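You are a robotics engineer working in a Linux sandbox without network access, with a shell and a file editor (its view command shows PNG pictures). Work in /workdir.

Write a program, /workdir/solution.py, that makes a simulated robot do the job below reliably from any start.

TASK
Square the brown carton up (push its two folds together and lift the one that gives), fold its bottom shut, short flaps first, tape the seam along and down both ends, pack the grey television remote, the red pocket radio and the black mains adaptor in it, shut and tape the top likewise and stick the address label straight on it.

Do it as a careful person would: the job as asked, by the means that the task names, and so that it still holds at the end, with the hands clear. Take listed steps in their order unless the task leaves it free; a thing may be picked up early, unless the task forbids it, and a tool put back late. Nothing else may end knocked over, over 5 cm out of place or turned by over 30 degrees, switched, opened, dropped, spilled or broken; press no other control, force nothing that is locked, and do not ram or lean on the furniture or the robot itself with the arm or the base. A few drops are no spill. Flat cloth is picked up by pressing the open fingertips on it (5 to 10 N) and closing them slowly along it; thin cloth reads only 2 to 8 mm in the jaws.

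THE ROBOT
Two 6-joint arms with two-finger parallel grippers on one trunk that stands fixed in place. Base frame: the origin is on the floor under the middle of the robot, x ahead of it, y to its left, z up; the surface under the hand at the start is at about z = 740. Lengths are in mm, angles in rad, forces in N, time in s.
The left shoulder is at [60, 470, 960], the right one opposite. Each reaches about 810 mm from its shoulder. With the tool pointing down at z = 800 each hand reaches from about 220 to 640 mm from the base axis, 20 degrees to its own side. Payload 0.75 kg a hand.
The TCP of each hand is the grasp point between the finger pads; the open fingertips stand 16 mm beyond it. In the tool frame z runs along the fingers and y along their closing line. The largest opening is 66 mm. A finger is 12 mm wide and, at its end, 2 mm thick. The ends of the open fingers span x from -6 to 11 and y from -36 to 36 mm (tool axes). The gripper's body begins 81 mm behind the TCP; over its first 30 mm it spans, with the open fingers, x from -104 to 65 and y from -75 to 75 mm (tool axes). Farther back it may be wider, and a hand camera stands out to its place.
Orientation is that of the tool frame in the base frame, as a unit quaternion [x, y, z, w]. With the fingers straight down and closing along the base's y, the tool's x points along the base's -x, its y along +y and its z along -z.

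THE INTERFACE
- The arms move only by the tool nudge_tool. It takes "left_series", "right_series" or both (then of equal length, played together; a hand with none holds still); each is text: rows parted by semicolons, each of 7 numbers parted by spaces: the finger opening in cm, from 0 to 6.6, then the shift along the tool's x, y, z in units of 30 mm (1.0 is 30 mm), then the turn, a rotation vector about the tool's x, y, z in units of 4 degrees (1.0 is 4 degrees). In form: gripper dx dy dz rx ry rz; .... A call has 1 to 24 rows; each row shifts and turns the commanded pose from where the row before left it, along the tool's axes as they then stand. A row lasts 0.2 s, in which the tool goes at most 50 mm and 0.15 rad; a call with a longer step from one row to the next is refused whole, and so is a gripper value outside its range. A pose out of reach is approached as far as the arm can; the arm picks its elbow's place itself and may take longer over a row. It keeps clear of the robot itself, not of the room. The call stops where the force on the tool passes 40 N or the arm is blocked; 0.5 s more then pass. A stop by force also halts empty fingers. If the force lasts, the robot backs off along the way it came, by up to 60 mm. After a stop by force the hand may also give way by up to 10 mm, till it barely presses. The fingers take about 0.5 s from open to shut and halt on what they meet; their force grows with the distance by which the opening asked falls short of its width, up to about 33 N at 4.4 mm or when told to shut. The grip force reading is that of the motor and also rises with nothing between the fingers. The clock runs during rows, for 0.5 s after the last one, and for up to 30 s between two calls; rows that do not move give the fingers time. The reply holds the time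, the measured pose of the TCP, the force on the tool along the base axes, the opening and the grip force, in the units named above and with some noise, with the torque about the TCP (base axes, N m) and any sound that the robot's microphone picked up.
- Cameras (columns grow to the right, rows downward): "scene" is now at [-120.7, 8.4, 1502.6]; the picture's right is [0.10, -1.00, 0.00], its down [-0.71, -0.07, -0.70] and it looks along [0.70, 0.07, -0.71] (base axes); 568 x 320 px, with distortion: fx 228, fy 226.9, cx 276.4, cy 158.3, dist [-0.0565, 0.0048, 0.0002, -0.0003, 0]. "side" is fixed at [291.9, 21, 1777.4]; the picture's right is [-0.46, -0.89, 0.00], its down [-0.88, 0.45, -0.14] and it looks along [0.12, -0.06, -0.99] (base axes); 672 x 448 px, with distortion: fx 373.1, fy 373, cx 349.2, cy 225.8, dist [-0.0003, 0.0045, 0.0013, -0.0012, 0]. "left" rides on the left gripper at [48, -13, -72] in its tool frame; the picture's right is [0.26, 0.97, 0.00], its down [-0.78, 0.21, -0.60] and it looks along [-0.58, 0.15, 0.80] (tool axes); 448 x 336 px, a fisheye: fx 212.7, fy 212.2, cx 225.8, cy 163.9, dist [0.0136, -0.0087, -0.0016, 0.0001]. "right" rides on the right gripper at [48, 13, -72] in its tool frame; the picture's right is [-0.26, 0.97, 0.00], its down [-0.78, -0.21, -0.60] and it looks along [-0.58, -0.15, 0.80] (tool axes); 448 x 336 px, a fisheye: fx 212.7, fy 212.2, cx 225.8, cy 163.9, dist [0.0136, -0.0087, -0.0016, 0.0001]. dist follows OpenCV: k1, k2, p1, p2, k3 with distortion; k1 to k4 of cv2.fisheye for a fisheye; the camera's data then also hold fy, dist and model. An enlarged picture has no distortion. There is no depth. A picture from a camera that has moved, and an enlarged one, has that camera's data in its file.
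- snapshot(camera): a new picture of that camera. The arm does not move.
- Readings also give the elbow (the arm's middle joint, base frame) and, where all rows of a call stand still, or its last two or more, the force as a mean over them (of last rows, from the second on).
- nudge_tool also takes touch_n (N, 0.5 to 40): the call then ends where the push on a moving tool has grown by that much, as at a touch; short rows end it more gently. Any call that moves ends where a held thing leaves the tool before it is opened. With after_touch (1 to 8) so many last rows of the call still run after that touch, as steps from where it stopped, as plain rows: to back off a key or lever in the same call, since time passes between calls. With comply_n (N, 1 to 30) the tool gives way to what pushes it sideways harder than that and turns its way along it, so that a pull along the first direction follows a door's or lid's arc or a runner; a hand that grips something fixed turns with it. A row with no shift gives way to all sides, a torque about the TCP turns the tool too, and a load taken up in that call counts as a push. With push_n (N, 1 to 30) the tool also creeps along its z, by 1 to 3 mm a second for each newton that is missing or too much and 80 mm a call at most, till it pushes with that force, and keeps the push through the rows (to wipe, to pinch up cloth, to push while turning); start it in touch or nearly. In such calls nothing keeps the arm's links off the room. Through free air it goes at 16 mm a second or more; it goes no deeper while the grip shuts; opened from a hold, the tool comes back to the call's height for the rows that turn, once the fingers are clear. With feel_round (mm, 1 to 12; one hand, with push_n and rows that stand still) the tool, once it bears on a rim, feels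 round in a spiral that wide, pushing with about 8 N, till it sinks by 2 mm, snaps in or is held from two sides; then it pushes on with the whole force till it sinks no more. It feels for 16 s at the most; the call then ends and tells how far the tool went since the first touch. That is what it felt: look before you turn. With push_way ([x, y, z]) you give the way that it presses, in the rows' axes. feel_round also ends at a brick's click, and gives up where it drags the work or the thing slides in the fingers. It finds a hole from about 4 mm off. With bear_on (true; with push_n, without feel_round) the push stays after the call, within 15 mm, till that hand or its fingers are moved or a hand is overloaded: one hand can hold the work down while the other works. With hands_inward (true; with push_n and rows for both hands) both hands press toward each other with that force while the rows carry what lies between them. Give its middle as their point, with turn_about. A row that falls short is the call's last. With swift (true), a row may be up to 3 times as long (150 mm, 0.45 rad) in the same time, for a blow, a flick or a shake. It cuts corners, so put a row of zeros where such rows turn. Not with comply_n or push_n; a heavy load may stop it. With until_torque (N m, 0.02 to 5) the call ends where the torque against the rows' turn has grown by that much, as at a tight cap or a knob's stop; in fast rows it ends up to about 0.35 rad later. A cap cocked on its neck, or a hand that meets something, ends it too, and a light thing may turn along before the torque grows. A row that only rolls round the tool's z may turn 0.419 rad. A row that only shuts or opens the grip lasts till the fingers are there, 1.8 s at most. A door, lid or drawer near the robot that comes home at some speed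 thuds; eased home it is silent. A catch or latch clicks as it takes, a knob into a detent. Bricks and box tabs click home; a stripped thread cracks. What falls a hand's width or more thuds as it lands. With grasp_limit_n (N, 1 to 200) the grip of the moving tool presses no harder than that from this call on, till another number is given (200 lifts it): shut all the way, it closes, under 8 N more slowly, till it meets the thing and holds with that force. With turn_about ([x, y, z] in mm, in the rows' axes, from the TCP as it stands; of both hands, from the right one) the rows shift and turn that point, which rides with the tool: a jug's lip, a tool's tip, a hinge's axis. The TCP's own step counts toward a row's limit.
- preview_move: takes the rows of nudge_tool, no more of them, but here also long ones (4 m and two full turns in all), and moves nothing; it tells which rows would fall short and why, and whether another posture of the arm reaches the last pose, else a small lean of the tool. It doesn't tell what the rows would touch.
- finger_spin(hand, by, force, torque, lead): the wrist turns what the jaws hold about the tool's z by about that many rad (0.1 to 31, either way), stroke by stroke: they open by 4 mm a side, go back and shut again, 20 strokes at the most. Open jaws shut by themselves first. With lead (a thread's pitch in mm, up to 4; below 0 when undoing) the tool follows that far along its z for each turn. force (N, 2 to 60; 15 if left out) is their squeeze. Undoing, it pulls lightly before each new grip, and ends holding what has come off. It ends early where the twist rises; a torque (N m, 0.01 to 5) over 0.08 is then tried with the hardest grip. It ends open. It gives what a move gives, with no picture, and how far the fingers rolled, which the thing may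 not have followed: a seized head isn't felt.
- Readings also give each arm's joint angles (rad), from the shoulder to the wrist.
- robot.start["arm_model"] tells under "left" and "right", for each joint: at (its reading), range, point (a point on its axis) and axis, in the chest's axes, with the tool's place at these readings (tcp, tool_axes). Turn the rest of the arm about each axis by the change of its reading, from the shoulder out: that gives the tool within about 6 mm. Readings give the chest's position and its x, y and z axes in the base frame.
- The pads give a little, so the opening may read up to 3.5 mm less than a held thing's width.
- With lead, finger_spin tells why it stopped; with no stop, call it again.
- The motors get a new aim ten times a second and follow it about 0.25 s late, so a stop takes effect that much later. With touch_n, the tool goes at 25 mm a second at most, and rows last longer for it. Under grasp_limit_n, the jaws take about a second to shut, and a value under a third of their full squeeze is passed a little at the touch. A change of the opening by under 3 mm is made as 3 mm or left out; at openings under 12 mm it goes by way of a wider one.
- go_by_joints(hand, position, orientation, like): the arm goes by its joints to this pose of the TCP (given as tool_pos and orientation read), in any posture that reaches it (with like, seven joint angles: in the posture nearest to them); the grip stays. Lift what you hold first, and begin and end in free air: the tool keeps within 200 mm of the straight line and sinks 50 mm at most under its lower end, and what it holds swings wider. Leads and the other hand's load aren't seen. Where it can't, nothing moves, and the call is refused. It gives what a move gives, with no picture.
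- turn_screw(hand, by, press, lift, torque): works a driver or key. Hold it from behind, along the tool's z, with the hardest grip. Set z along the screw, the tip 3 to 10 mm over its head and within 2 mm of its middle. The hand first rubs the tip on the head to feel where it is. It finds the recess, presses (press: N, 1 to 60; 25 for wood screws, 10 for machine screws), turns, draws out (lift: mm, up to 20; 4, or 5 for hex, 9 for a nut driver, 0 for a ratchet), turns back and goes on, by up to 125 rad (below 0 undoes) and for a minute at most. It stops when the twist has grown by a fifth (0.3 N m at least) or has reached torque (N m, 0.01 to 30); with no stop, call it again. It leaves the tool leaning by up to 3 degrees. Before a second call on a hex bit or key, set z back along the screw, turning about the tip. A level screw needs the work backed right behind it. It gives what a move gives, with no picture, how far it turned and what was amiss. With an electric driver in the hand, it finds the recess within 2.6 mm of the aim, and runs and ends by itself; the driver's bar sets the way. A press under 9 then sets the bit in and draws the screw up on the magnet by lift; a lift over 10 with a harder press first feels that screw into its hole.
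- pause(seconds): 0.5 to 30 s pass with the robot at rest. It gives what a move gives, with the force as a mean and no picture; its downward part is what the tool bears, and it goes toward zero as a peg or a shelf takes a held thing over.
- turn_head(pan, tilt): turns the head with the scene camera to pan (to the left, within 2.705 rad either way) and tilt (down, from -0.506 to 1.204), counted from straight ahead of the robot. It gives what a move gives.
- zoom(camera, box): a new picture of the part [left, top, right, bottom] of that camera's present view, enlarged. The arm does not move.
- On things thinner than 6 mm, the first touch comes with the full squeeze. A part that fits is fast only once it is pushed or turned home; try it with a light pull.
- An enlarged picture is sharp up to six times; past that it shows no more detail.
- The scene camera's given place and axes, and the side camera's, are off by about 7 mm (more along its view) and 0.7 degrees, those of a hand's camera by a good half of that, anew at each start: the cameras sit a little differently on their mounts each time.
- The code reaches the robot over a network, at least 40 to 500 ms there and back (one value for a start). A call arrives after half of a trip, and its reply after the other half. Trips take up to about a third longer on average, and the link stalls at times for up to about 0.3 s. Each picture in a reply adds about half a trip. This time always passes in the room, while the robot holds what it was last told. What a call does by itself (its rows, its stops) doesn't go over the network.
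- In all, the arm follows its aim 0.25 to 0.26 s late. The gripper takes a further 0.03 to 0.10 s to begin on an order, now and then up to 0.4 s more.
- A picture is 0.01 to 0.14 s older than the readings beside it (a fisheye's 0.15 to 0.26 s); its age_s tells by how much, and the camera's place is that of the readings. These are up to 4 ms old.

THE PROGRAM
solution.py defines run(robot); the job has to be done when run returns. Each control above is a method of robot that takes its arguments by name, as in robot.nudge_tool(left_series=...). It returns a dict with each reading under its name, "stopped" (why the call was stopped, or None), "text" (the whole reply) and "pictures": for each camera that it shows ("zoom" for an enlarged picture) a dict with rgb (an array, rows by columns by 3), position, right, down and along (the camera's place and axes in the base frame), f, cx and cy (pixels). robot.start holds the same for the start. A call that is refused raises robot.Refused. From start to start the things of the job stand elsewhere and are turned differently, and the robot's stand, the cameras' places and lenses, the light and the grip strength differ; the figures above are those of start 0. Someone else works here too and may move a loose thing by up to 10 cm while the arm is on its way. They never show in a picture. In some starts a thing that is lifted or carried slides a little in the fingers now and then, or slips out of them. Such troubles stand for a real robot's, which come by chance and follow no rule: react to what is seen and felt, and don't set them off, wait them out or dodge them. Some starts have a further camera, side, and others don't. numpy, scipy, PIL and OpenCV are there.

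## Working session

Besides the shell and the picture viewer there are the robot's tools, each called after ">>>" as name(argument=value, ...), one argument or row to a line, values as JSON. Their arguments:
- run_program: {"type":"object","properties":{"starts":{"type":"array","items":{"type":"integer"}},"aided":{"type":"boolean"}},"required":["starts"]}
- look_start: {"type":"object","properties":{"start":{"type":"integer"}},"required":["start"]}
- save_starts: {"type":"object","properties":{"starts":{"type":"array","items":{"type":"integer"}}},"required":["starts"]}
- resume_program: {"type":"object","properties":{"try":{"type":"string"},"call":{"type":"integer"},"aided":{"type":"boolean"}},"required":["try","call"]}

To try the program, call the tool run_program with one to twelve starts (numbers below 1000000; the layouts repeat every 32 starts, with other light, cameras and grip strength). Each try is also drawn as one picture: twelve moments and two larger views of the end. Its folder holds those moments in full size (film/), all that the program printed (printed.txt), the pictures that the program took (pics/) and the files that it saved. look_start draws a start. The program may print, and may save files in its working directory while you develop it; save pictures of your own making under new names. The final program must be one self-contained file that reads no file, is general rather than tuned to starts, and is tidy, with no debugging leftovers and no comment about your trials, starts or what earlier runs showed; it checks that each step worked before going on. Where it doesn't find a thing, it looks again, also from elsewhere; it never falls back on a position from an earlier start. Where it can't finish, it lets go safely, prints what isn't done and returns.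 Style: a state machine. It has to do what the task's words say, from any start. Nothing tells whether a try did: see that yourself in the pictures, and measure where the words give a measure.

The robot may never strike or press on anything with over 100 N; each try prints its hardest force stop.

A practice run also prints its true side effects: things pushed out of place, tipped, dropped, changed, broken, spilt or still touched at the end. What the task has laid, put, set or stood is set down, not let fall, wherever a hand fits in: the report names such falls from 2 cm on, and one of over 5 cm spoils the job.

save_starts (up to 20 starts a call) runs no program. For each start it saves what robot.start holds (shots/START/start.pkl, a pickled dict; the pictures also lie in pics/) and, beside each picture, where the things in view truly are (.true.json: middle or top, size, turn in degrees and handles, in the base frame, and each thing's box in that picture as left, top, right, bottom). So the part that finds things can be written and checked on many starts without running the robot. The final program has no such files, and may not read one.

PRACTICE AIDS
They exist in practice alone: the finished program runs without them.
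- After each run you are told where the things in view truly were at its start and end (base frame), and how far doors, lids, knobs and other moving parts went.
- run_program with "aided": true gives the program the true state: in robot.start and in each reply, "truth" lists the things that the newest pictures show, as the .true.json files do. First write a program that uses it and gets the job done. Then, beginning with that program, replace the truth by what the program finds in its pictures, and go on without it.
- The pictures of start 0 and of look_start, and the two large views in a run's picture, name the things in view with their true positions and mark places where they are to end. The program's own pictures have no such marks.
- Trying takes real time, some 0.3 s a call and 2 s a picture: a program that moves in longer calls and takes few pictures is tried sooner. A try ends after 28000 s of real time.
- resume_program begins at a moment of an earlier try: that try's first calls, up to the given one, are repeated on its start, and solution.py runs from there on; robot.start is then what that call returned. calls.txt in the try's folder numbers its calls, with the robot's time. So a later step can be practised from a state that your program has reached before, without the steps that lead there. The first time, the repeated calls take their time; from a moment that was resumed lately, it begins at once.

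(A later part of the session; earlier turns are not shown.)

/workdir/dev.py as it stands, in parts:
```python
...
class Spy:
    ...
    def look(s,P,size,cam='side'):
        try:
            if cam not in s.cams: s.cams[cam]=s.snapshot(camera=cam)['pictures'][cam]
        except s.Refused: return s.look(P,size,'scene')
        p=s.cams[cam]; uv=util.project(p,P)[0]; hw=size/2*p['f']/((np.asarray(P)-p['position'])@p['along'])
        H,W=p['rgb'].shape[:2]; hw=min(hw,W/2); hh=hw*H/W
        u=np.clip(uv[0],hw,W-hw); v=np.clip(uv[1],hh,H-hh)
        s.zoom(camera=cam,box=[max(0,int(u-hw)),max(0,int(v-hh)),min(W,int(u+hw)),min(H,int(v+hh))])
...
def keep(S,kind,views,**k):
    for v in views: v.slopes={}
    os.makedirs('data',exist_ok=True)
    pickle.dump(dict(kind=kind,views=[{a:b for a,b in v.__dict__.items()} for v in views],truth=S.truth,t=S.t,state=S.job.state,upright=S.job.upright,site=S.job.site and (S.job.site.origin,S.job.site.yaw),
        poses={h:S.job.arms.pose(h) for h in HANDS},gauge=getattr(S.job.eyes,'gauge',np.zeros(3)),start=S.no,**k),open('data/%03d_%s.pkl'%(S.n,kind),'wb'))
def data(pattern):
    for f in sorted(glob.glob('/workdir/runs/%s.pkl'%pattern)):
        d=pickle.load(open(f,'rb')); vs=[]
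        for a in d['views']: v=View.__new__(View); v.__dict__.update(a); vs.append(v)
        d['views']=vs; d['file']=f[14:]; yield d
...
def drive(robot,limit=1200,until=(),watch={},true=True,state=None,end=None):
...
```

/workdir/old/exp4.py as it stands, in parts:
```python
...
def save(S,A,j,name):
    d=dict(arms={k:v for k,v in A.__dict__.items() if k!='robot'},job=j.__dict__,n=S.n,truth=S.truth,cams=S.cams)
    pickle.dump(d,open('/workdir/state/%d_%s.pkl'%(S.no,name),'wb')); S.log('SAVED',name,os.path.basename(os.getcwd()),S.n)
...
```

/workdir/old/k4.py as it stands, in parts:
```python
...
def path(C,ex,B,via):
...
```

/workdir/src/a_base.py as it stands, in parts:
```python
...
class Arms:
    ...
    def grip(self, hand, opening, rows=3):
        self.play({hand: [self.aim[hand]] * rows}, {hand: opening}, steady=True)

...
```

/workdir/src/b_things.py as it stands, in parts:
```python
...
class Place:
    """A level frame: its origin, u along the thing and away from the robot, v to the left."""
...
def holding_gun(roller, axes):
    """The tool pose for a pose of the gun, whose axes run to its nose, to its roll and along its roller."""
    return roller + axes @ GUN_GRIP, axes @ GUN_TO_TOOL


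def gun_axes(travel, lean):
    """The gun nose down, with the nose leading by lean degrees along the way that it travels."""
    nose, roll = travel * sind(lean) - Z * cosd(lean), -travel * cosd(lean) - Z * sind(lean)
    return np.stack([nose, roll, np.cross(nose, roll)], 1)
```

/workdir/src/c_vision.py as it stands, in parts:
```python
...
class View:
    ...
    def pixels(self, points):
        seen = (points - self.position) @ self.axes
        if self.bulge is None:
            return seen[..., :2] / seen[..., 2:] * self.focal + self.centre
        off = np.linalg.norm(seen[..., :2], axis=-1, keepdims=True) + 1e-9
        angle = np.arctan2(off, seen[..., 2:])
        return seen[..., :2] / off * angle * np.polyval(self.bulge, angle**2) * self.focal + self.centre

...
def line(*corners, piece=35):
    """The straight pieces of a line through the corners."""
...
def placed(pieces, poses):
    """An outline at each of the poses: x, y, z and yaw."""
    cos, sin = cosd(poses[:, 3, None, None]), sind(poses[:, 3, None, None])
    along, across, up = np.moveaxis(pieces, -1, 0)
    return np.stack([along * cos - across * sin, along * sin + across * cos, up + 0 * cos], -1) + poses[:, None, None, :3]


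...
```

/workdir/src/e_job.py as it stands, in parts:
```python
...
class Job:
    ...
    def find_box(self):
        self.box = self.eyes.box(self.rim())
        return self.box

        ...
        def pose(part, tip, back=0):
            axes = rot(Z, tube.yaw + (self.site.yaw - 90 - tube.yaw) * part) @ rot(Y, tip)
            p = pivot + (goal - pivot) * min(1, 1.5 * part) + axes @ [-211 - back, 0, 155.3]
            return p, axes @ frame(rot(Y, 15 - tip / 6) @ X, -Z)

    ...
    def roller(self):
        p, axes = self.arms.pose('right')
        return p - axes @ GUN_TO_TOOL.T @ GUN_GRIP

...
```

```bash
cd /workdir && cat dev.py && cat solution.py && cat lg.sh last.sh sub.py dry.py
```

```text
"""Dev harness: loads src/*.py into one namespace, adds logging, truth and stage snapshots."""
import os,re,sys,glob,pickle,threading,time,traceback,types
_m=types.ModuleType('job'); sys.modules['job']=_m; NS=_m.__dict__
for f in sorted(glob.glob('/workdir/src/*.py')): exec(compile(open(f).read(),f,'exec'),NS)
globals().update({k:v for k,v in NS.items() if not k.startswith('__')})
import util
def f0(v): return '['+' '.join('%.0f'%x for x in np.ravel(v))+']'
def f1(v): return '['+' '.join('%.1f'%x for x in np.ravel(v))+']'
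def f2(v): return '['+' '.join('%.2f'%x for x in np.ravel(v))+']'
def watchdog(limit):
    def kill(): time.sleep(limit); print('WATCHDOG',flush=True); os._exit(3)
    threading.Thread(target=kill,daemon=True).start()
class Spy:
    """Wraps the robot: counts calls, keeps the truth, logs."""
    def __init__(s,robot,limit):
        watchdog(limit); s.r=robot; s.start=robot.start; s.Refused=robot.Refused; s.n=0; s.out=open('log.txt','w'); s.truth={}; s.t=robot.start.get('time_s',0)
        s.no=int(re.search(r'start(\d+)',os.getcwd()).group(1)); s.take(robot.start); s.cams={}; s.job=None; s.watch={}; s.last=''
    def log(s,*a): print(*a,file=s.out,flush=True)
    def take(s,r):
        s.t=r.get('time_s',s.t)
        for t in r.get('truth') or []: s.truth[t['name'].replace('brown carton ','')]=dict(t,t=s.t)
        return r
    def __getattr__(s,name):
        def f(**k):
            s.n+=1; r=s.take(getattr(s.r,name)(**k))
            e=[l for l in r['text'].split('\n') if l.startswith('heard')]
            if r.get('stopped'): e.append('STOP '+str(r['stopped'])[:90])
            if e: s.log('     #%d '%s.n+' / '.join(e)[:200])
            return r
        return f
    def rep(s,tag,hands=('left','right'),box=True):
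        a=s.job.arms; t='#%d %s'%(s.n,tag)
        for h in hands:
            p,R=a.pose(h); c,C=a.target(h); tip=p+16*R[:,2]
            if s.job.state=='tape' and h=='right': tip=s.job.box.local(s.job.roller())-[0,0,3.5]
            g=s.truth.get('red tape gun')
            if s.job.state in('take_gun','tape','return_gun') and h=='right' and g and g['t']==s.t and a.width(h)<35:
                G=R@GUN_TO_TOOL.T; c0=np.array(g['centre'],float); d=G.T@(np.array(g['handles'][0])-c0); an=wrap(azimuth(d)-azimuth([-93,-17]))
                N=c0+G@rot(Z,an)@[140,-51,1]; t+=' gun%s a%.0f T%.2f d%.0f'%(f0(G.T@(N-s.job.roller())),an,np.array(a.reply['right_wrist_torque'])@R[:,2],1000*(a.sent[h]-a.read(h))[5])
            t+=' |%s%s e%s F%s w%.0f'%(h[0].upper(),f0(tip),f0(p-c),f0(a.reply[h+'_ft_force']),a.width(h))
        b=s.box() if box else ''
        s.log(t+(b if b!=s.last else '')); s.last=b
    def dump(s):
        cams={k:dict(v,rgb=np.zeros(v['rgb'].shape[:2]+(0,))) for k,v in s.cams.items()}
        j=s.job; d=dict(arms={k:v for k,v in j.arms.__dict__.items() if k!='robot'},job={k:v for k,v in j.__dict__.items() if k not in('arms','eyes')},
            eyes={k:v for k,v in j.eyes.__dict__.items() if k not in('arms','S','v')},n=s.n,t=s.t,truth=s.truth,cams=cams)
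        d['arms']['reply']={k:v for k,v in j.arms.reply.items() if k!='pictures'}
        pickle.dump(d,open('/workdir/state/%s_%d.pkl'%(os.path.basename(os.getcwd()),s.n),'wb'))
    def box(s):
        T=s.truth; t=' ||'; new=lambda n:n in T and T[n]['t']==s.t
        if new('inside'): t+=' in%s y%.0f'%(f0(T['inside']['top']),wrap(T['inside']['yaw'],180))
        elif new('brown carton'): c=T['brown carton']; t+=' C%s y%.0f'%(f0(c['centre']),c['yaw'])
        if new('brown carton') and T['brown carton']['tilt']!=90: t+=' t%s'%T['brown carton']['tilt']
        for n in ('left wall','right wall','back wall'):
            if new(n): t+=' sq%.0f'%(T[n]['now'] if n[0]!='b' else 180-T[n]['now']); break
        for n in sorted(T):
            if 'flap' in n and 'brown' not in n and new(n) and abs(T[n]['now'])>1.5 and abs(T[n]['now']-90)>1.5: t+=' %s%.0f'%(''.join(w[0] for w in n.split()[:2]),T[n]['now'])
        if 'label' in s.job.state and new('address label'): c=T['address label']; t+=' L%s y%.0f t%s'%(f0(s.job.box.local(np.array(c['centre']))),wrap(c['yaw']+90-s.job.box.yaw),c.get('tilt'))
        if s.job.state=='pack':
            for k,n in NAMES.items():
                if new(n) and T[n]['centre']!=s.__dict__.get(k): t+=' %s%s y%.0f'%(k[:3],f0(T[n]['centre']),wrap(T[n]['yaw']+90,180)); s.__dict__[k]=T[n]['centre']
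        return t
    def look(s,P,size,cam='side'):
        try:
            if cam not in s.cams: s.cams[cam]=s.snapshot(camera=cam)['pictures'][cam]
        except s.Refused: return s.look(P,size,'scene')
        p=s.cams[cam]; uv=util.project(p,P)[0]; hw=size/2*p['f']/((np.asarray(P)-p['position'])@p['along'])
        H,W=p['rgb'].shape[:2]; hw=min(hw,W/2); hh=hw*H/W
        u=np.clip(uv[0],hw,W-hw); v=np.clip(uv[1],hh,H-hh)
        s.zoom(camera=cam,box=[max(0,int(u-hw)),max(0,int(v-hh)),min(W,int(u+hw)),min(H,int(v+hh))])
_play=Arms.play
def play(self,paths,*a,**k):
    r=_play(self,paths,*a,**k); S=self.robot
    fr=[f for f in traceback.extract_stack() if f.filename.endswith('job.py')]
    fr=[f for f in fr if f.name not in('creep','roll','bear')] or fr
    tag='%s:%d'%(fr[-1].name,fr[-1].lineno) if fr else '?'
    S.rep(tag,list(paths))
    w=S.watch.get(S.job.state)
    if w: S.look(self.tip(list(paths)[-1]) if len(w)>2 else S.job.site.at(up=100),*w[:2])
    return r
Arms.play=play
NAMES={'remote':'grey television remote','radio':'red pocket radio','adaptor':'black mains adaptor'}
RealEyes=Eyes
def keep(S,kind,views,**k):
    for v in views: v.slopes={}
    os.makedirs('data',exist_ok=True)
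    pickle.dump(dict(kind=kind,views=[{a:b for a,b in v.__dict__.items()} for v in views],truth=S.truth,t=S.t,state=S.job.state,upright=S.job.upright,site=S.job.site and (S.job.site.origin,S.job.site.yaw),
        poses={h:S.job.arms.pose(h) for h in HANDS},gauge=getattr(S.job.eyes,'gauge',np.zeros(3)),start=S.no,**k),open('data/%03d_%s.pkl'%(S.n,kind),'wb'))
def data(pattern):
    for f in sorted(glob.glob('/workdir/runs/%s.pkl'%pattern)):
        d=pickle.load(open(f,'rb')); vs=[]
        for a in d['views']: v=View.__new__(View); v.__dict__.update(a); vs.append(v)
        d['views']=vs; d['file']=f[14:]; yield d
class TrueEyes(RealEyes):
    def __init__(s,arms): RealEyes.__init__(s,arms); s.S=arms.robot; s.gauge=np.zeros(3)
    def see(s,kind,point,size,hand=None):
        v=s.snapshot(hand) if hand else s.look(np.array(point,float),size); keep(s.S,kind,[v]); s.v=v; return s.S.truth
    def calibrate(s):
        RealEyes.calibrate(s); s.see('bench',(480,-150,750),1000); t=s.S.truth['address label']; g=Place(t['centre'],t['yaw']+90)
        s.see('label',g.origin,260); p,sc=locate([s.v],rectangle(114,76,0,20),g,16,3); s.gauge=p.origin-g.origin; s.S.log('gauge',f1(s.gauge),sc,f1(s.errors['left'][6:]/DEG),f1(s.errors['right'][6:]/DEG))
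    def feeder(s): t=s.S.truth['address label']; return Place(np.array(t['centre'])+s.gauge+[26,0,0],t['yaw']+90)
    def label(s): t=s.see('label',s.S.truth['address label']['centre'],260)['address label']; return Place(t['centre']+s.gauge,t['yaw']+90)
    def flat(s,kind='flat'):
        c=s.see(kind,np.array(s.S.truth['inside']['top'])+([40,-70,-70] if kind=='flat' else [40,0,0]),520)['inside']; y=c['yaw']+90; return Place(at_height(np.array(c['top'])+s.gauge+40*heading(y),TABLE),y)
    def tube(s): return s.flat('tube')
    def box(s,rim): c=s.see('box',s.S.job.site.at(up=(rim+75-TABLE)/2),450)['inside']; return Place(at_height(c['top']+s.gauge,rim),wrap(c['yaw'],180))
    def gun(s,hand=None):
        t=s.see('gun',(s.S.truth['address label']['centre'][0]-170,-510,770),520,hand)['red tape gun']; return Place(np.array(t['centre'])+s.gauge+rot(Z,t['yaw'])@[140,-51,1],t['yaw'])
    def item(s,name,hand=None):
        t=s.see(name,s.S.truth[NAMES[name]]['centre'],300,hand)[NAMES[name]]; return Place(at_height(t['centre']+s.gauge,TABLE),wrap(t['yaw']+90,180))
def peek(j,hand,target,pos,zoom=None):
    a=j.arms; sg=1 if hand=='right' else -1; L=unit([-.58,-.15*sg,.8]); c=np.array([48,13*sg,-72.]); d=unit(np.array(target,float)-pos); best=None
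    R0=Rotation.align_vectors([d],[L])[0].as_matrix()
    for r in range(0,360,15):
        R=rot(d,r)@R0; p=pos-R@c
        for q in postures(hand,p,R,10):
            sc=abs(q-a.aim[hand]).sum()+3*R[2,2]
            if p[2]>860 and (best is None or sc<best[0]): best=(sc,p,R)
    a.fly({hand:(best[1]+60*Z,best[2])}); a.go(hand,best[1:]); a.grip(hand,66)
    p=a.call('snapshot',camera=hand)['pictures'][hand]
    if zoom: a.call('zoom',camera=hand,box=[int(226-zoom),int(164-zoom*.75),int(226+zoom),int(164+zoom*.75)])
    a.shift(hand,60*Z); a.park(hand)
def drive(robot,limit=1200,until=(),watch={},true=True,state=None,end=None):
    S=Spy(robot,limit); S.watch=watch
    if true: NS['Eyes']=TrueEyes
    j=S.job=Job(S)
    if robot.start.get('time_s',0)>0:
        for f in sorted(glob.glob('/workdir/state/*_start%d_*.pkl'%S.no),reverse=True):
            d=pickle.load(open(f,'rb'))
            if abs(d.get('t',d['arms']['reply']['time_s'])-robot.start['time_s'])<2.5 and ('left_joint angles' not in robot.start or np.allclose(d['arms']['reply']['right_joint angles']+d['arms']['reply']['left_joint angles'],robot.start['right_joint angles']+robot.start['left_joint angles'],atol=.01)): break
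        else: raise SystemExit('no state %s %s'%(robot.start['time_s'],list(robot.start)))
        S.log('resumed',f)
        j.arms.__dict__.update(d['arms']); j.__dict__.update(d['job']); j.eyes.__dict__.update(d['eyes']); S.n=d['n']; S.truth=d['truth']; S.cams=d['cams']; S.t=j.arms.reply['time_s']
    if state: j.state=state
    if j.state!='survey' and j.feeder is None: j.feeder=j.eyes.feeder()
    try:
        for _ in range(60):
            S.dump(); S.log('== %s call %d t %.0f'%(j.state,S.n,S.t))
            if j.state=='done' or j.state in until: break
            was=j.state; j.state=getattr(j,j.state)()
            if j.site is not None:
                S.look(j.site.at(up=80),600)
                if true and was in('return_gun','pack','press_label'): j.eyes.see('check',j.site.at(up=80),450)
        if end: end(S,j)
    except Exception: S.log(''.join(l for l in traceback.format_exc().split('\n') if 'e_job' in l or not l.startswith(' '))[-500:])
    return S,j
import sys; sys.path.insert(0,'/workdir')
from dev import *
_shift=Arms.shift
def shift(s,hand,by,**k):
    S=s.robot
    if hand=='left':
        S.look(S.job.roller(),200,'scene'); _shift(s,hand,by+40*Z+60*Y,**k); S.look(S.job.roller(),200,'scene'); S.look(S.job.roller(),200,'side'); s.call('snapshot',camera='left'); raise Trouble('stop')
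    _shift(s,hand,by,**k)
Arms.shift=shift
def run(robot):
    drive(robot,1200)
#!/bin/bash
# usage: lg.sh start from to   (call numbers)
d=$(ls -d /workdir/runs/${RUN:-*}_start$1 | sort -V | tail -1)
awk -v a=${2:-0} -v b=${3:-99999} '{n=$0; if(match(n,/#[0-9]+/)){k=substr(n,RSTART+1,RLENGTH-1)+0}} k>=a&&k<=b' $d/log.txt | sed -E 's/ w(66|50|60|40)//g; s/^ +#[0-9]+ /   /; s/stopped in row [0-9]+ //; s/ e\[-?[012] -?[012] -?[012]\]//g' | cut -c1-${W:-190}
#!/bin/bash
# usage: last.sh start [cols width [pattern [n]]]
d=$(ls -d /workdir/runs/*_start$1* | sort -V | tail -1); echo $d; [ -z "$Q" ] && cat $d/log.txt; tail -4 $d/printed.txt
fs=$(ls $d/pics/*.png | grep -v '/000_' | grep -E "${4:-.}" | sort -V | tail -${5:-12})
python3 /workdir/mont.py ${2:-3} ${3:-448} $fs
def sub(f,a,b,n=1):
    f={'j':'src/e_job.py','a':'src/a_base.py','b':'src/b_things.py','c':'src/c_vision.py','d':'src/d_eyes.py'}.get(f,f)
    s=open(f).read(); assert a in s,a; open(f,'w').write(s.replace(a,b) if n==0 else s.replace(a,b,n))
"""Kinematic dry run of the job with ideal arms, for each layout."""
from dev import *
import json
Arms.play=sys.modules['dev']._play
class R:
    class Refused(Exception): pass
    def __init__(s,n):
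        s.start=pickle.load(open('shots/%d/start.pkl'%n,'rb')); s.t=0
class DryArms(Arms):
    def play(s,paths,grips=None,**k):
        for h,p in paths.items(): s.aim[h]=p[-1]; s.sent[h]=p[-1]
        s.opening.update(grips or {}); s.robot.t+=.2*max(map(len,paths.values()))+.9; return True
    def read(s,h): return s.aim[h] if h in s.aim else PARK[h]
    def call(s,*a,**k): return {}
    def width(s,h): return s.w
class DryEyes:
    def __init__(s,arms): s.arms=arms; s.moved={}
    def calibrate(s): pass
    def feeder(s): t=s.T['address label']; return Place(np.array(t['centre'])+[26,0,0],t['yaw']+90)
    def label(s): t=s.T['address label']; return Place(t['centre'],t['yaw']+90)
    def flat(s): c=s.T['inside']; y=c['yaw']+90; return Place(at_height(np.array(c['top'])+40*heading(y),TABLE),y)
    def tube(s): f=s.flat(); return Place(f.at(0,-30),f.yaw)
    def box(s,rim): return Place(at_height(s.job.site.origin,rim),s.job.site.yaw)
    def gun(s,hand=None): t=s.T.get('red tape gun',{'centre':np.array(s.T['address label']['centre'])+[-174,-410,-46],'yaw':10}); return Place(np.array(t['centre'])+rot(Z,t['yaw'])@[140,-51,1],t['yaw'])
    def item(s,name,hand=None):
        if name in s.moved: return s.moved[name]
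        t=s.T[NAMES[name]]; return Place(at_height(t['centre'],TABLE),wrap(t['yaw']+90,180))
NS['require']=lambda *a:None; Job.bearing=lambda s,n: 0 if n@s.box.u>.5 and s.box.local(s.roller())[2]>0 else 5
_po=Job.shift_item
def po(s,hand,name,item,grip,relay): _po(s,hand,name,item,grip,relay); s.eyes.moved[name]=relay; out.append('relay %s%s'%(name[:3],f0(grip) if hand=='left' else 'R'))
Job.shift_item=po; Job.check_hold=lambda *a:None
NS['Arms']=DryArms; NS['Eyes']=DryEyes
L=pickle.load(open('layouts.pkl','rb'))
for n in map(int,sys.argv[1:]):
    r=R(n); j=Job(r); j.eyes.job=j; j.eyes.T={}
    j.eyes.T=L[n]
    out=[]
    for st,up in [('survey',0),('square',0),('stand',0),('fold_short',0),('fold_long',0),('take_gun',0),('tape',0),('return_gun',0),('turn_over',0),('spread',1),*[('pack',1)]*8,('fold_short',1),('fold_long',1),('take_gun',1),('tape',1),('return_gun',1),('take_label',1),('stick_label',1),('press_label',1)]:
        j.upright=bool(up)
        try: getattr(j,st)()
        except Trouble as e:
            out.append('%s%d:%d %s'%(st,up,[f.lineno for f in traceback.extract_tb(sys.exc_info()[2]) if 'job' in f.filename][-1],e)); j.arms.aim=dict(PARK)
    o=[o for o in (out if os.environ.get('ALL') else dict.fromkeys(out)) if os.environ.get('ALL') or not o.startswith('relay')]
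    if o: print(n,int(r.t),f0(j.site.origin[:2]),' | '.join(o).replace('does not reach','!').replace('the ','').replace('relay ','').replace(' hand',''))
```

```bash
cd /workdir && nproc && free -g | head -2 && ls runs/064_start*/data | head -120 | tr '\n' ' ' && cat mont.py && cat util.py | head -40
```

```text
2
               total        used        free      shared  buff/cache   available
Mem:               3           0           3           0           0           3
runs/064_start12/data: 032_bench.pkl 033_label.pkl 035_remote.pkl 036_radio.pkl 037_adaptor.pkl 040_flat.pkl 054_tube.pkl 067_box.pkl  runs/064_start19/data: 032_bench.pkl 033_label.pkl 035_remote.pkl 036_radio.pkl 037_adaptor.pkl 040_flat.pkl  runs/064_start22/data: 032_bench.pkl 033_label.pkl 035_remote.pkl 036_radio.pkl 037_adaptor.pkl 040_flat.pkl 054_tube.pkl 066_box.pkl  runs/064_start27/data: 032_bench.pkl 033_label.pkl 035_remote.pkl 036_radio.pkl 037_adaptor.pkl 040_flat.pkl  runs/064_start29/data: 032_bench.pkl 033_label.pkl 035_remote.pkl 036_radio.pkl 037_adaptor.pkl 040_flat.pkl 054_tube.pkl 066_box.pkl 084_box.pkl 103_box.pkl 118_gun.pkl 121_gun.pkl 127_gun.pkl 129_box.pkl 173_check.pkl 174_box.pkl 175_remote.pkl 176_radio.pkl 177_adaptor.pkl  runs/064_start8/data: 032_bench.pkl 033_label.pkl 035_remote.pkl 036_radio.pkl 037_adaptor.pkl 040_flat.pkl 054_tube.pkl 068_box.pkl 086_box.pkl 105_box.pkl 119_gun.pkl 122_gun.pkl 128_gun.pkl 130_box.pkl 174_check.pkl 175_box.pkl 176_remote.pkl 177_radio.pkl 178_adaptor.pkl 197_box.pkl 205_remote.pkl 206_radio.pkl 207_adaptor.pkl 208_box.pkl 211_radio.pkl 222_check.pkl 223_remote.pkl 224_radio.pkl 225_adaptor.pkl 226_box.pkl 229_radio.pkl 241_check.pkl 242_remote.pkl 243_radio.pkl 244_adaptor.pkl 245_box.pkl 248_remote.pkl 259_check.pkl 260_remote.pkl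 261_radio.pkl 262_adaptor.pkl 263_box.pkl 266_remote.pkl 280_check.pkl 281_radio.pkl 282_adaptor.pkl 283_box.pkl 286_adaptor.pkl 297_check.pkl 298_radio.pkl 299_adaptor.pkl 300_box.pkl 303_adaptor.pkl 315_check.pkl 316_radio.pkl 317_box.pkl 320_radio.pkl 333_check.pkl 335_check.pkl 336_box.pkl 354_box.pkl 373_box.pkl import sys
from PIL import Image, ImageDraw
def mont(fs,out='m.png',cols=2,w=672):
    ims=[Image.open(f).convert('RGB') for f in fs]
    ims=[im.resize((w,int(im.height*w/im.width)),Image.LANCZOS) for im in ims]
    h=max(im.height for im in ims)
    rows=(len(ims)+cols-1)//cols
    W=Image.new('RGB',(w*min(cols,len(ims)),h*rows))
    for k,im in enumerate(ims):
        ImageDraw.Draw(im).text((3,3),fs[k].split('/')[-1][:-4],fill=(0,255,255))
        W.paste(im,((k%cols)*w,(k//cols)*h))
    W.save(out)
if __name__=='__main__':
    a=sys.argv[1:]
    mont(a[2:],'m.png',int(a[0]),int(a[1]))
import json, numpy as np, cv2
from PIL import Image, ImageDraw
def load(path):
    p=json.load(open(path[:-4]+'.json'))
    for k in ('position','right','down','along'): p[k]=np.array(p[k],float)
    p['rgb']=np.array(Image.open(path).convert('RGB'))
    return p
def project(p,X):
    X=np.atleast_2d(np.asarray(X,float))-p['position']
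    c=np.stack([X@p['right'],X@p['down'],X@p['along']],-1)
    fy=p.get('fy',p['f']); d=p.get('dist')
    if p.get('model')=='fisheye':
        r=np.hypot(c[:,0],c[:,1])+1e-9; t=np.arctan2(r,c[:,2])
        td=t*(1+d[0]*t**2+d[1]*t**4+d[2]*t**6+d[3]*t**8)
        x,y=c[:,0]/r*td,c[:,1]/r*td
    else:
        x,y=c[:,0]/c[:,2],c[:,1]/c[:,2]
        if d is not None:
            r2=x*x+y*y; k=1+d[0]*r2+d[1]*r2**2+d[4]*r2**3
            x,y=x*k+2*d[2]*x*y+d[3]*(r2+2*x*x), y*k+d[2]*(r2+2*y*y)+2*d[3]*x*y
    return np.stack([p['f']*x+p['cx'],fy*y+p['cy']],-1)
def rays(p,uv):
    uv=np.atleast_2d(np.asarray(uv,float))
    fy=p.get('fy',p['f']); d=p.get('dist')
    x,y=(uv[:,0]-p['cx'])/p['f'],(uv[:,1]-p['cy'])/fy
    if p.get('model')=='fisheye':
        td=np.hypot(x,y)+1e-9; t=td.copy()
        for _ in range(8): t=td/(1+d[0]*t**2+d[1]*t**4+d[2]*t**6+d[3]*t**8)
        c=np.stack([x/td*np.sin(t),y/td*np.sin(t),np.cos(t)],-1)
    else:
        if d is not None:
            x0,y0=x.copy(),y.copy()
            for _ in range(12):
                r2=x*x+y*y; k=1+d[0]*r2+d[1]*r2**2+d[4]*r2**3
                x,y=(x0-2*d[2]*x*y-d[3]*(r2+2*x*x))/k,(y0-d[2]*(r2+2*y*y)-2*d[3]*x*y)/k
        c=np.stack([x,y,np.ones_like(x)],-1)
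    w=c@np.stack([p['right'],p['down'],p['along']])
    return w/np.linalg.norm(w,axis=1,keepdims=True)
def onplane(p,uv,z):
    r=rays(p,uv); return p['position']+r*((z-p['position'][2])/r[:,2])[:,None]
```

```bash
cd /workdir && cat > show.py <<'E'
from dev import *
from PIL import Image, ImageDraw
def draw(v,pieces=(),cols=((0,255,0),(255,0,255),(0,255,255),(255,255,0)),txt='',k=1):
    im=Image.fromarray(v.rgb); im=im.resize((im.width*k,im.height*k),Image.BICUBIC); d=ImageDraw.Draw(im)
    for P,c in zip(pieces,cols):
        if P is None: continue
        for a in (v.pixels(P)+.5)*k: d.line([tuple(a[0]),tuple(a[1])],fill=c)
    d.text((3,3),txt,fill=(0,255,255)); return im
def at(pieces,pl): return placed(pieces,np.array([np.r_[pl.origin,pl.yaw]]))[0]
def sheet(ims,cols=3,w=None,out='m.png'):
    w=w or ims[0].width; ims=[i.resize((w,int(i.height*w/i.width)),Image.LANCZOS) for i in ims]; h=max(i.height for i in ims)
    W=Image.new('RGB',(w*min(cols,len(ims)),h*((len(ims)+cols-1)//cols)))
    for k,i in enumerate(ims): W.paste(i,(k%cols*w,k//cols*h))
    W.save(out)
E
python3 - <<'E'
from show import *
ims=[]
for d in data('064_start8/data/*_[bft][olu]*'):
    if d['kind'] in('flat','tube','box'):
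        im=draw(d['views'][0],txt=d['file'][-12:]+' '+d['state']); ims.append(im.crop((110,0,460,320)) if d['kind']=='box' else im.crop((60,0,510,320)).resize((350,249)))
print(len(ims)); sheet([ims[i] for i in (0,1,2,3,4,5,6,7,8,-3,-2,-1)],4,350)
E
```

```text
20
```

View /workdir/m.png

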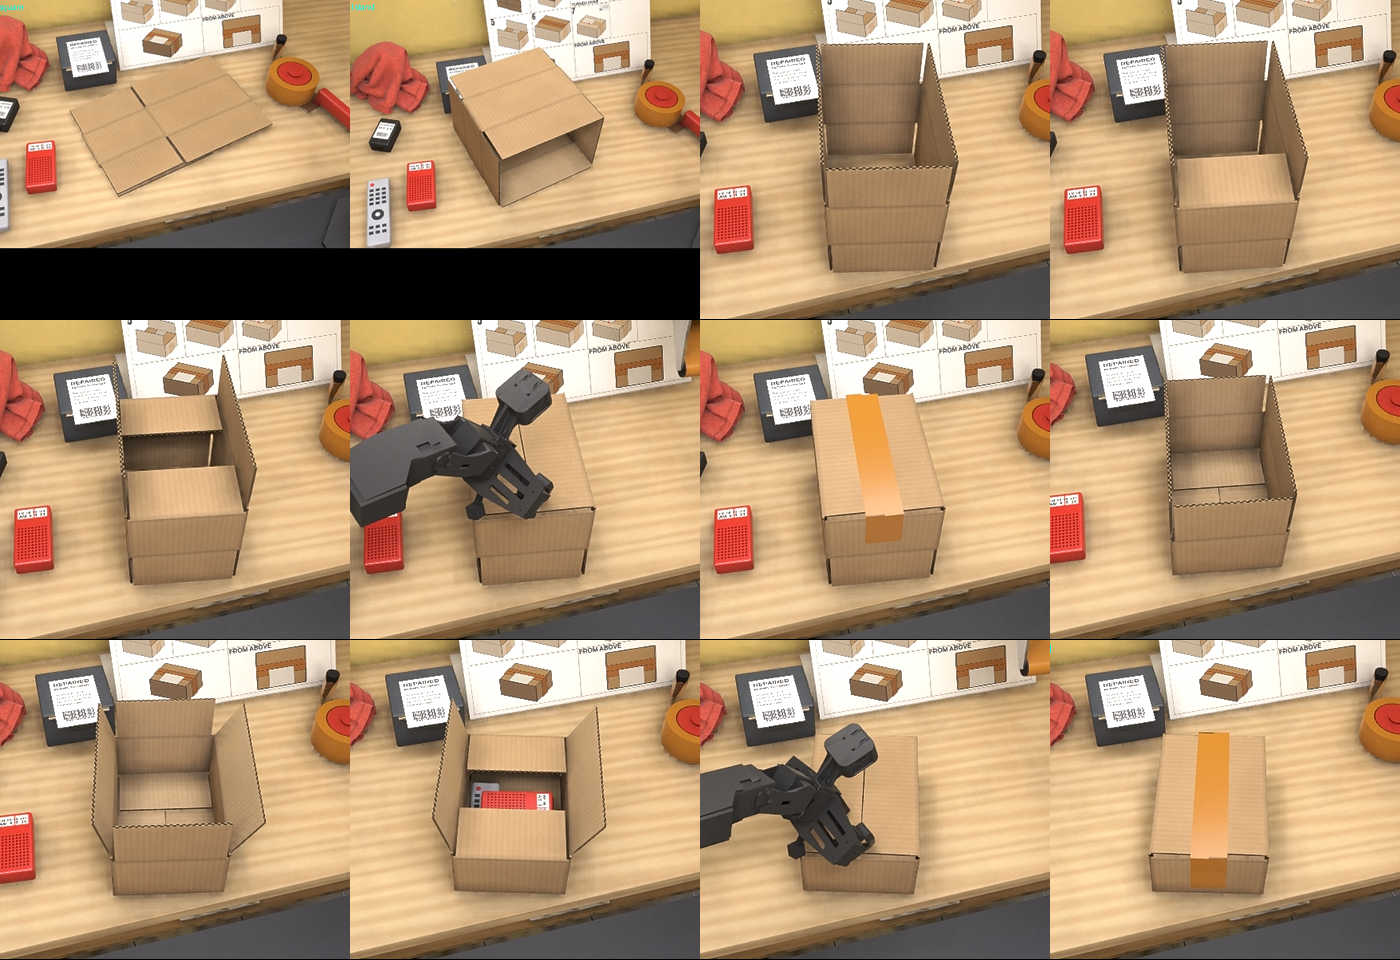

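```bash
cd /workdir && RUN=064 W=150 ./lg.sh 29 119 165 | sed -E 's/ F\[[^]]*\]//; s/ d-?[0-9]+//' ; RUN=064 W=100 ./lg.sh 8 123 164 | grep -o 'gun\[[^]]*\] a-\?[0-9]*' | tr '\n' ' '; python3 - <<'E'
from show import *
ims=[draw(d['views'][0],txt=d['file']) for d in data('064_start*/data/*_gun')]
print(len(ims)); sheet([ims[i] for i in (0,1,2,3,4,5)],3,448)
E
```

```text
#119 take_gun:187 |R[396 -536 840]
#120 take_gun:188 |R[395 -537 810]
#122 take_gun:190 |R[397 -535 779]
#123 take_gun:191 |R[396 -537 748]
#124 take_gun:192 gun[-2 -0 2] a-1 T0.02 |R[394 -538 747] w22
#125 take_gun:193 gun[-0 -4 -2] a-0 T0.24 |R[469 -420 961] e[0 1 -6] w22
#126 take_gun:194 gun[1 -3 -4] a0 T0.11 |R[475 -423 1181] e[6 -2 -7] w22
== tape call 128 t 230
#130 tape:235 gun[1 -3 -2] a-1 T0.02 |R[144 -1 -46] e[-2 3 -7] w22
#131 tape:236 gun[1 -2 -2] a0 T0.07 |R[135 -2 -58] e[2 -1 -10] w22
#132 tape:237 gun[4 8 -3] a3 T-0.64 |R[117 -3 -57] e[7 -8 -5] w22
#133 tape:237 gun[4 9 -4] a3 T-0.70 |R[115 -4 -56] e[7 -8 -4] w22
   heard: rip
#134 tape:238 gun[4 10 -2] a3 T-0.73 |R[114 -3 -29] e[8 -5 -7] w22
#135 tape:241 gun[3 10 -3] a3 T-0.70 |R[115 -2 -3] e[9 -5 -7] w22
#136 tape:241 gun[4 10 -3] a3 T-0.68 |R[115 -2 -0] e[9 -4 -8] w22
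#137 tape:241 gun[4 8 -3] a3 T-0.28 |R[111 -1 9] e[7 -4 -3] w22
#138 tape:241 gun[5 11 -3] a3 T-0.16 |R[107 -0 13] e[6 -2 -4] w22
#139 tape:241 gun[4 10 -3] a3 T-0.23 |R[103 -1 16] e[7 -4 -1] w22
#140 tape:241 gun[3 0 -5] a1 T0.00 |R[96 1 17] e[4 -0 -5] w22
#141 tape:249 gun[3 -4 -5] a-0 T0.56 |R[92 2 13] e[3 -3 10] w22
#142 tape:251 gun[3 -6 -5] a-1 T0.50 |R[56 1 12] e[3 -4 9] w22 || in[376 -181 901] y-8 sq91 ft3 lb92 rb92
   heard: snap
#143 tape:252 gun[3 -6 -5] a-1 T0.49 |R[35 3 12] e[3 -3 10] w22
#144 tape:254 |L[307 -180 958] || in[376 -184 901] y-8 sq91 bb54
#145 tape:255 |L[413 -125 924] w20 || in[376 -184 901] y-8 sq91 bb53
#146 tape:256 |L[413 -125 915] w20
#147 tape:257 |L[414 -124 914] w20
#148 tape:258 gun[1 -4 -5] a-0 T-0.17 |R[-7 3 14] e[3 -4 12] w22 || in[376 -183 901] y-8 sq91 bb53
#149 tape:259 gun[1 1 -4] a1 T-0.36 |R[-44 3 11] e[6 -1 7] w22
#150 tape:260 gun[1 0 -4] a1 T-0.36 |R[-81 3 10] e[6 1 7] w22
#151 tape:262 gun[1 1 -4] a1 T-0.22 |R[-118 1 9] e[4 -0 7] w22
#152 tape:262 gun[2 -1 -5] a0 T0.25 |R[-129 -0 2] e[5 1 4] w22
#153 tape:265 gun[1 -1 -4] a0 T0.41 |R[-131 -1 -22] e[4 1 2] w22
   heard: rip
#154 tape:267 gun[-2 -16 -3] a-4 T0.72 |R[-117 2 -19] w22 || in[376 -183 901] y-8 sq92 bb53
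#155 tape:267 gun[-3 -22 -4] a-6 T0.76 |R[-113 1 -17] w23
#156 tape:267 gun[-3 -25 -4] a-6 T0.89 |R[-111 2 -15] e[1 3 1] w23
#157 tape:276 gun[-4 -26 -4] a-6 T0.95 |R[-110 0 -42] e[4 1 1] w23
#158 tape:276 gun[-3 -25 -5] a-6 T0.77 |R[-110 -1 -43] e[4 1 -3] w23
   heard: snap
#159 tape:281 gun[-3 -27 -5] a-7 T0.71 |R[-108 0 -42] w23
#160 tape:284 gun[-3 -26 -5] a-7 T0.35 |R[-135 1 -56] e[7 2 1] w23
#161 tape:285 gun[-2 -24 -5] a-6 T0.23 |R[-139 -3 46] e[1 -1 -7] w23
#162 tape:286 |L[417 -126 987] e[3 -1 2] w20 || in[376 -183 901] y-8 sq92 bb53 fb53
#163 tape:287 |L[328 404 1054]
== return_gun call 164 t 280
#165 return_gun:294 gun[1 -17 -8] a-4 T0.14 |R[470 -420 1183] e[0 1 -3] w22 || in[425 -218 901] y11 sq92 bb53 fb53
gun[-6 -1 2] a-1 gun[3 -7 1] a-1 gun[3 -7 2] a-1 gun[4 -7 1] a-1 gun[4 -6 2] a-1 gun[6 3 2] a2 gun[5 2 2] a1 gun[6 6 2] a3 gun[5 5 2] a2 gun[7 5 2] a2 gun[6 5 1] a2 gun[6 6 2] a2 gun[7 6 2] a2 gun[5 2 3] a1 gun[4 -5 4] a-0 gun[3 -10 6] a-2 gun[2 -11 7] a-2 gun[-1 -11 6] a-2 gun[-2 -1 6] a1 gun[-2 -3 6] a0 gun[-2 -0 6] a1 gun[-2 0 6] a1 gun[-4 -3 7] a-0 gun[-4 -4 6] a-0 gun[-8 -23 9] a-6 gun[-10 -27 10] a-7 gun[-10 -29 8] a-7 gun[-9 -29 9] a-7 gun[-8 -28 8] a-7 gun[-8 -31 8] a-7 gun[-8 -29 8] a-7 9
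```

View /workdir/m.png

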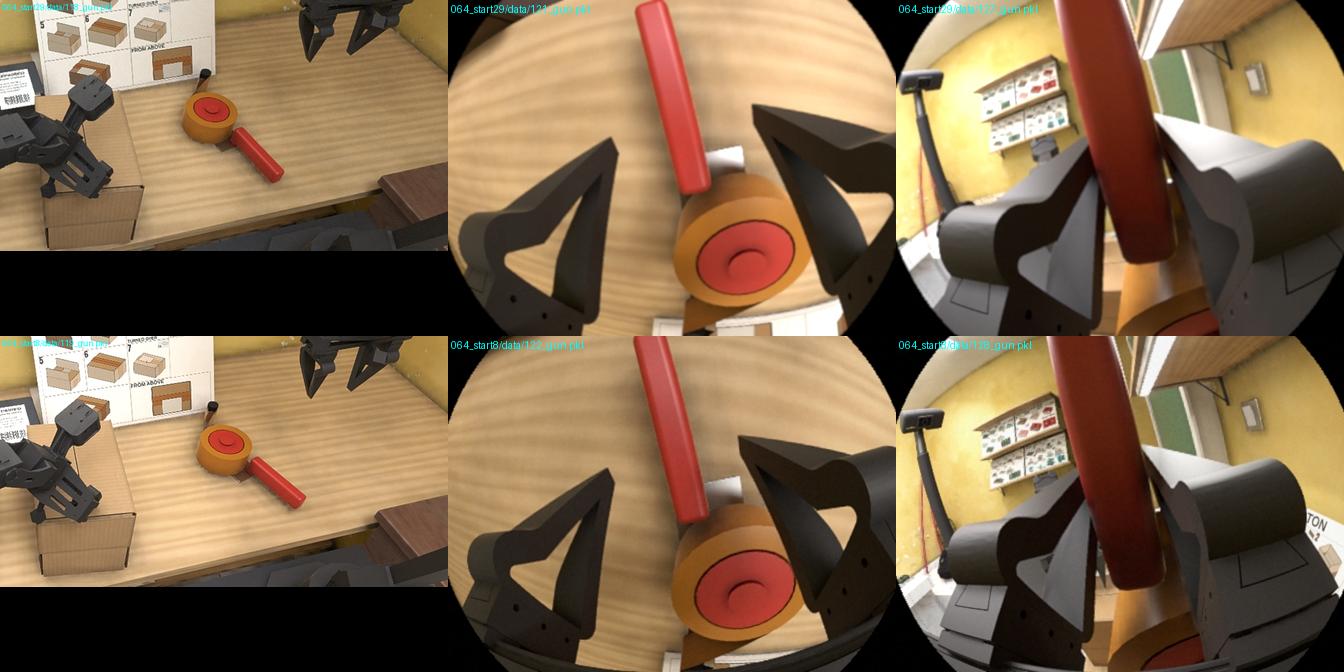

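```bash
cd /workdir && cat > solution.py <<'E'
import sys; sys.path.insert(0,'/workdir')
from dev import *
def end(S,j):
    box=j.find_box(); lid=Place(box.at(up=CARD),box.yaw); a=j.arms
    for along,up,lean in ((150,110,15),(150,70,15)):
        a.go('right',holding_gun(lid.at(along,0,up),gun_axes(-lid.u,lean))); a.grip('right',0,1)
        p,R=a.pose('right')
        keep(S,'roller',[j.eyes.look(j.roller()+40*Z,300)],roller=j.roller(),G=R@GUN_TO_TOOL.T)
def run(robot):
    drive(robot,600,until=('tape',),end=end)
E
```

```text
(no output)
```

>>> resume_program(
  try="064_start29",
  call=128,
  aided=true,
)

```text
start 29: the program ran to its end; ended at 236 s after 7 calls; force stops 0; side effects: parcel back bottom is still touched; parcel front bottom is still touched; parcel gun is still touched; parcel gun does not stay where it was left; picture: runs/066_start29/film.png
truly, at the start (base frame, mm): brown carton middle [425.0, -130.0, 742.0], turned -90.0 degrees; grey television remote middle [390.0, 125.0, 750.0], turned -90.0 degrees; brown carton inside top [385.0, -130.0, 818.0], turned -90.0 degrees; red pocket radio middle [370.0, 42.0, 754.0], turned -90.0 degrees; black mains adaptor middle [545.0, 80.0, 755.0], turned -90.0 degrees; address label middle [629.0, -100.0, 815.0], turned -90.0 degrees; brown carton left bottom flap middle [345.0, -95.0, 748.0], turned to 0.0 degrees (shut 90.0, open 0.0); brown carton front bottom flap middle [341.0, -130.0, 742.0], turned to 0.0 degrees (shut 90.0, open 0.0); brown carton left wall middle [425.0, -95.0, 748.0], turned to 2.0 degrees (shut 90.0, open 0.0); brown carton back bottom flap middle [341.0, -280.0, 751.0], turned to 0.0 degrees (shut 90.0, open 0.0); brown carton back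 wall middle [425.0, -280.0, 751.0], turned to 178.0 degrees (shut 90.0, open 0.0); brown carton right bottom flap middle [345.0, -315.0, 744.0], turned to -0.0 degrees (shut 90.0, open 0.0); brown carton left top flap middle [505.0, -95.0, 748.0], turned to 0.0 degrees (shut 90.0, open 0.0); brown carton front top flap middle [509.0, -130.0, 742.0], turned to 0.0 degrees (shut 90.0, open 0.0); brown carton back top flap middle [509.0, -280.0, 751.0], turned to 0.0 degrees (shut 90.0, open 0.0); label feeder middle [655.0, -100.0, 777.0], turned -90.0 degrees
truly, at the end (base frame, mm): brown carton middle [387.0, -105.0, 861.0], turned 172.0 degrees; grey television remote middle [390.0, 125.0, 750.0], turned -90.0 degrees; brown carton inside top [376.0, -181.0, 901.0], turned 172.0 degrees; red pocket radio middle [366.0, 55.0, 754.0], turned -87.0 degrees; black mains adaptor middle [545.0, 80.0, 755.0], turned -90.0 degrees; address label middle [629.0, -100.0, 815.0], turned -90.0 degrees; brown carton right bottom flap middle [304.0, -170.0, 902.0], turned to 91.3 degrees (shut 90.0, open 0.0); brown carton right wall middle [266.0, -165.0, 861.0], turned to 90.7 degrees (shut 90.0, open 0.0); brown carton front bottom flap middle [382.0, -143.0, 907.0], turned to 90.4 degrees (shut 90.0, open 0.0); red tape gun middle [612.0, -204.0, 1091.0], turned 171.0 degrees; brown carton back bottom flap middle [373.0, -220.0, 907.0], turned to 90.4 degrees (shut 90.0, open 0.0); brown carton back wall middle [367.0, -257.0, 861.0], turned to 89.3 degrees (shut 90.0, open 0.0); brown carton right top flap middle [266.0, -165.0, 781.0], turned to 0.0 degrees (shut 90.0, open 0.0); brown carton left bottom flap middle [450.0, -192.0, 902.0], turned to 91.4 degrees (shut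 90.0, open 0.0); brown carton front top flap middle [387.0, -107.0, 778.0], turned to 2.9 degrees (shut 90.0, open 0.0); brown carton left wall middle [488.0, -197.0, 861.0], turned to 90.7 degrees (shut 90.0, open 0.0)
truly, parts that move: brown carton left bottom flap turns from 90 (shut) to 0 (open) degrees: 0 at the start, 0 to 91.4 on the way, 91.4 at the end; brown carton front bottom flap turns from 90 (shut) to 0 (open) degrees: 0 at the start, 0 to 90.4 on the way, 90.4 at the end; brown carton left wall turns from 90 (shut) to 0 (open) degrees: 2 at the start, 2 to 90.7 on the way, 90.7 at the end; brown carton back bottom flap turns from 90 (shut) to 0 (open) degrees: 0 at the start, 0 to 90.4 on the way, 90.4 at the end; brown carton back wall turns from 90 (shut) to 0 (open) degrees: 178 at the start, 89.3 to 178 on the way, 89.3 at the end; brown carton right bottom flap turns from 90 (shut) to 0 (open) degrees: -0 at the start, -0 to 91.3 on the way, 91.3 at the end; brown carton left top flap turns from 90 (shut) to 0 (open) degrees: 0 at the start, 0 to 0 on the way, 0 at the end; brown carton front top flap turns from 90 (shut) to 0 (open) degrees: 0 at the start, 0 to 2.9 on the way, 2.9 at the end
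```

```bash
cd /workdir && python3 - <<'E'
from show import *
ims=[]
for d in data('066_start*/data/*_roller'):
    v=d['views'][0]; R=d['roller']; G=d['G']
    P=np.array([[R+G@[0,0,s*25]+G@[a,0,0] for a in(-12,12)] for s in(-1,1)])
    ims.append(draw(v,[P],k=2).crop((250,0,900,640)))
sheet(ims,2,600)
E
```

```text
(no output)
```

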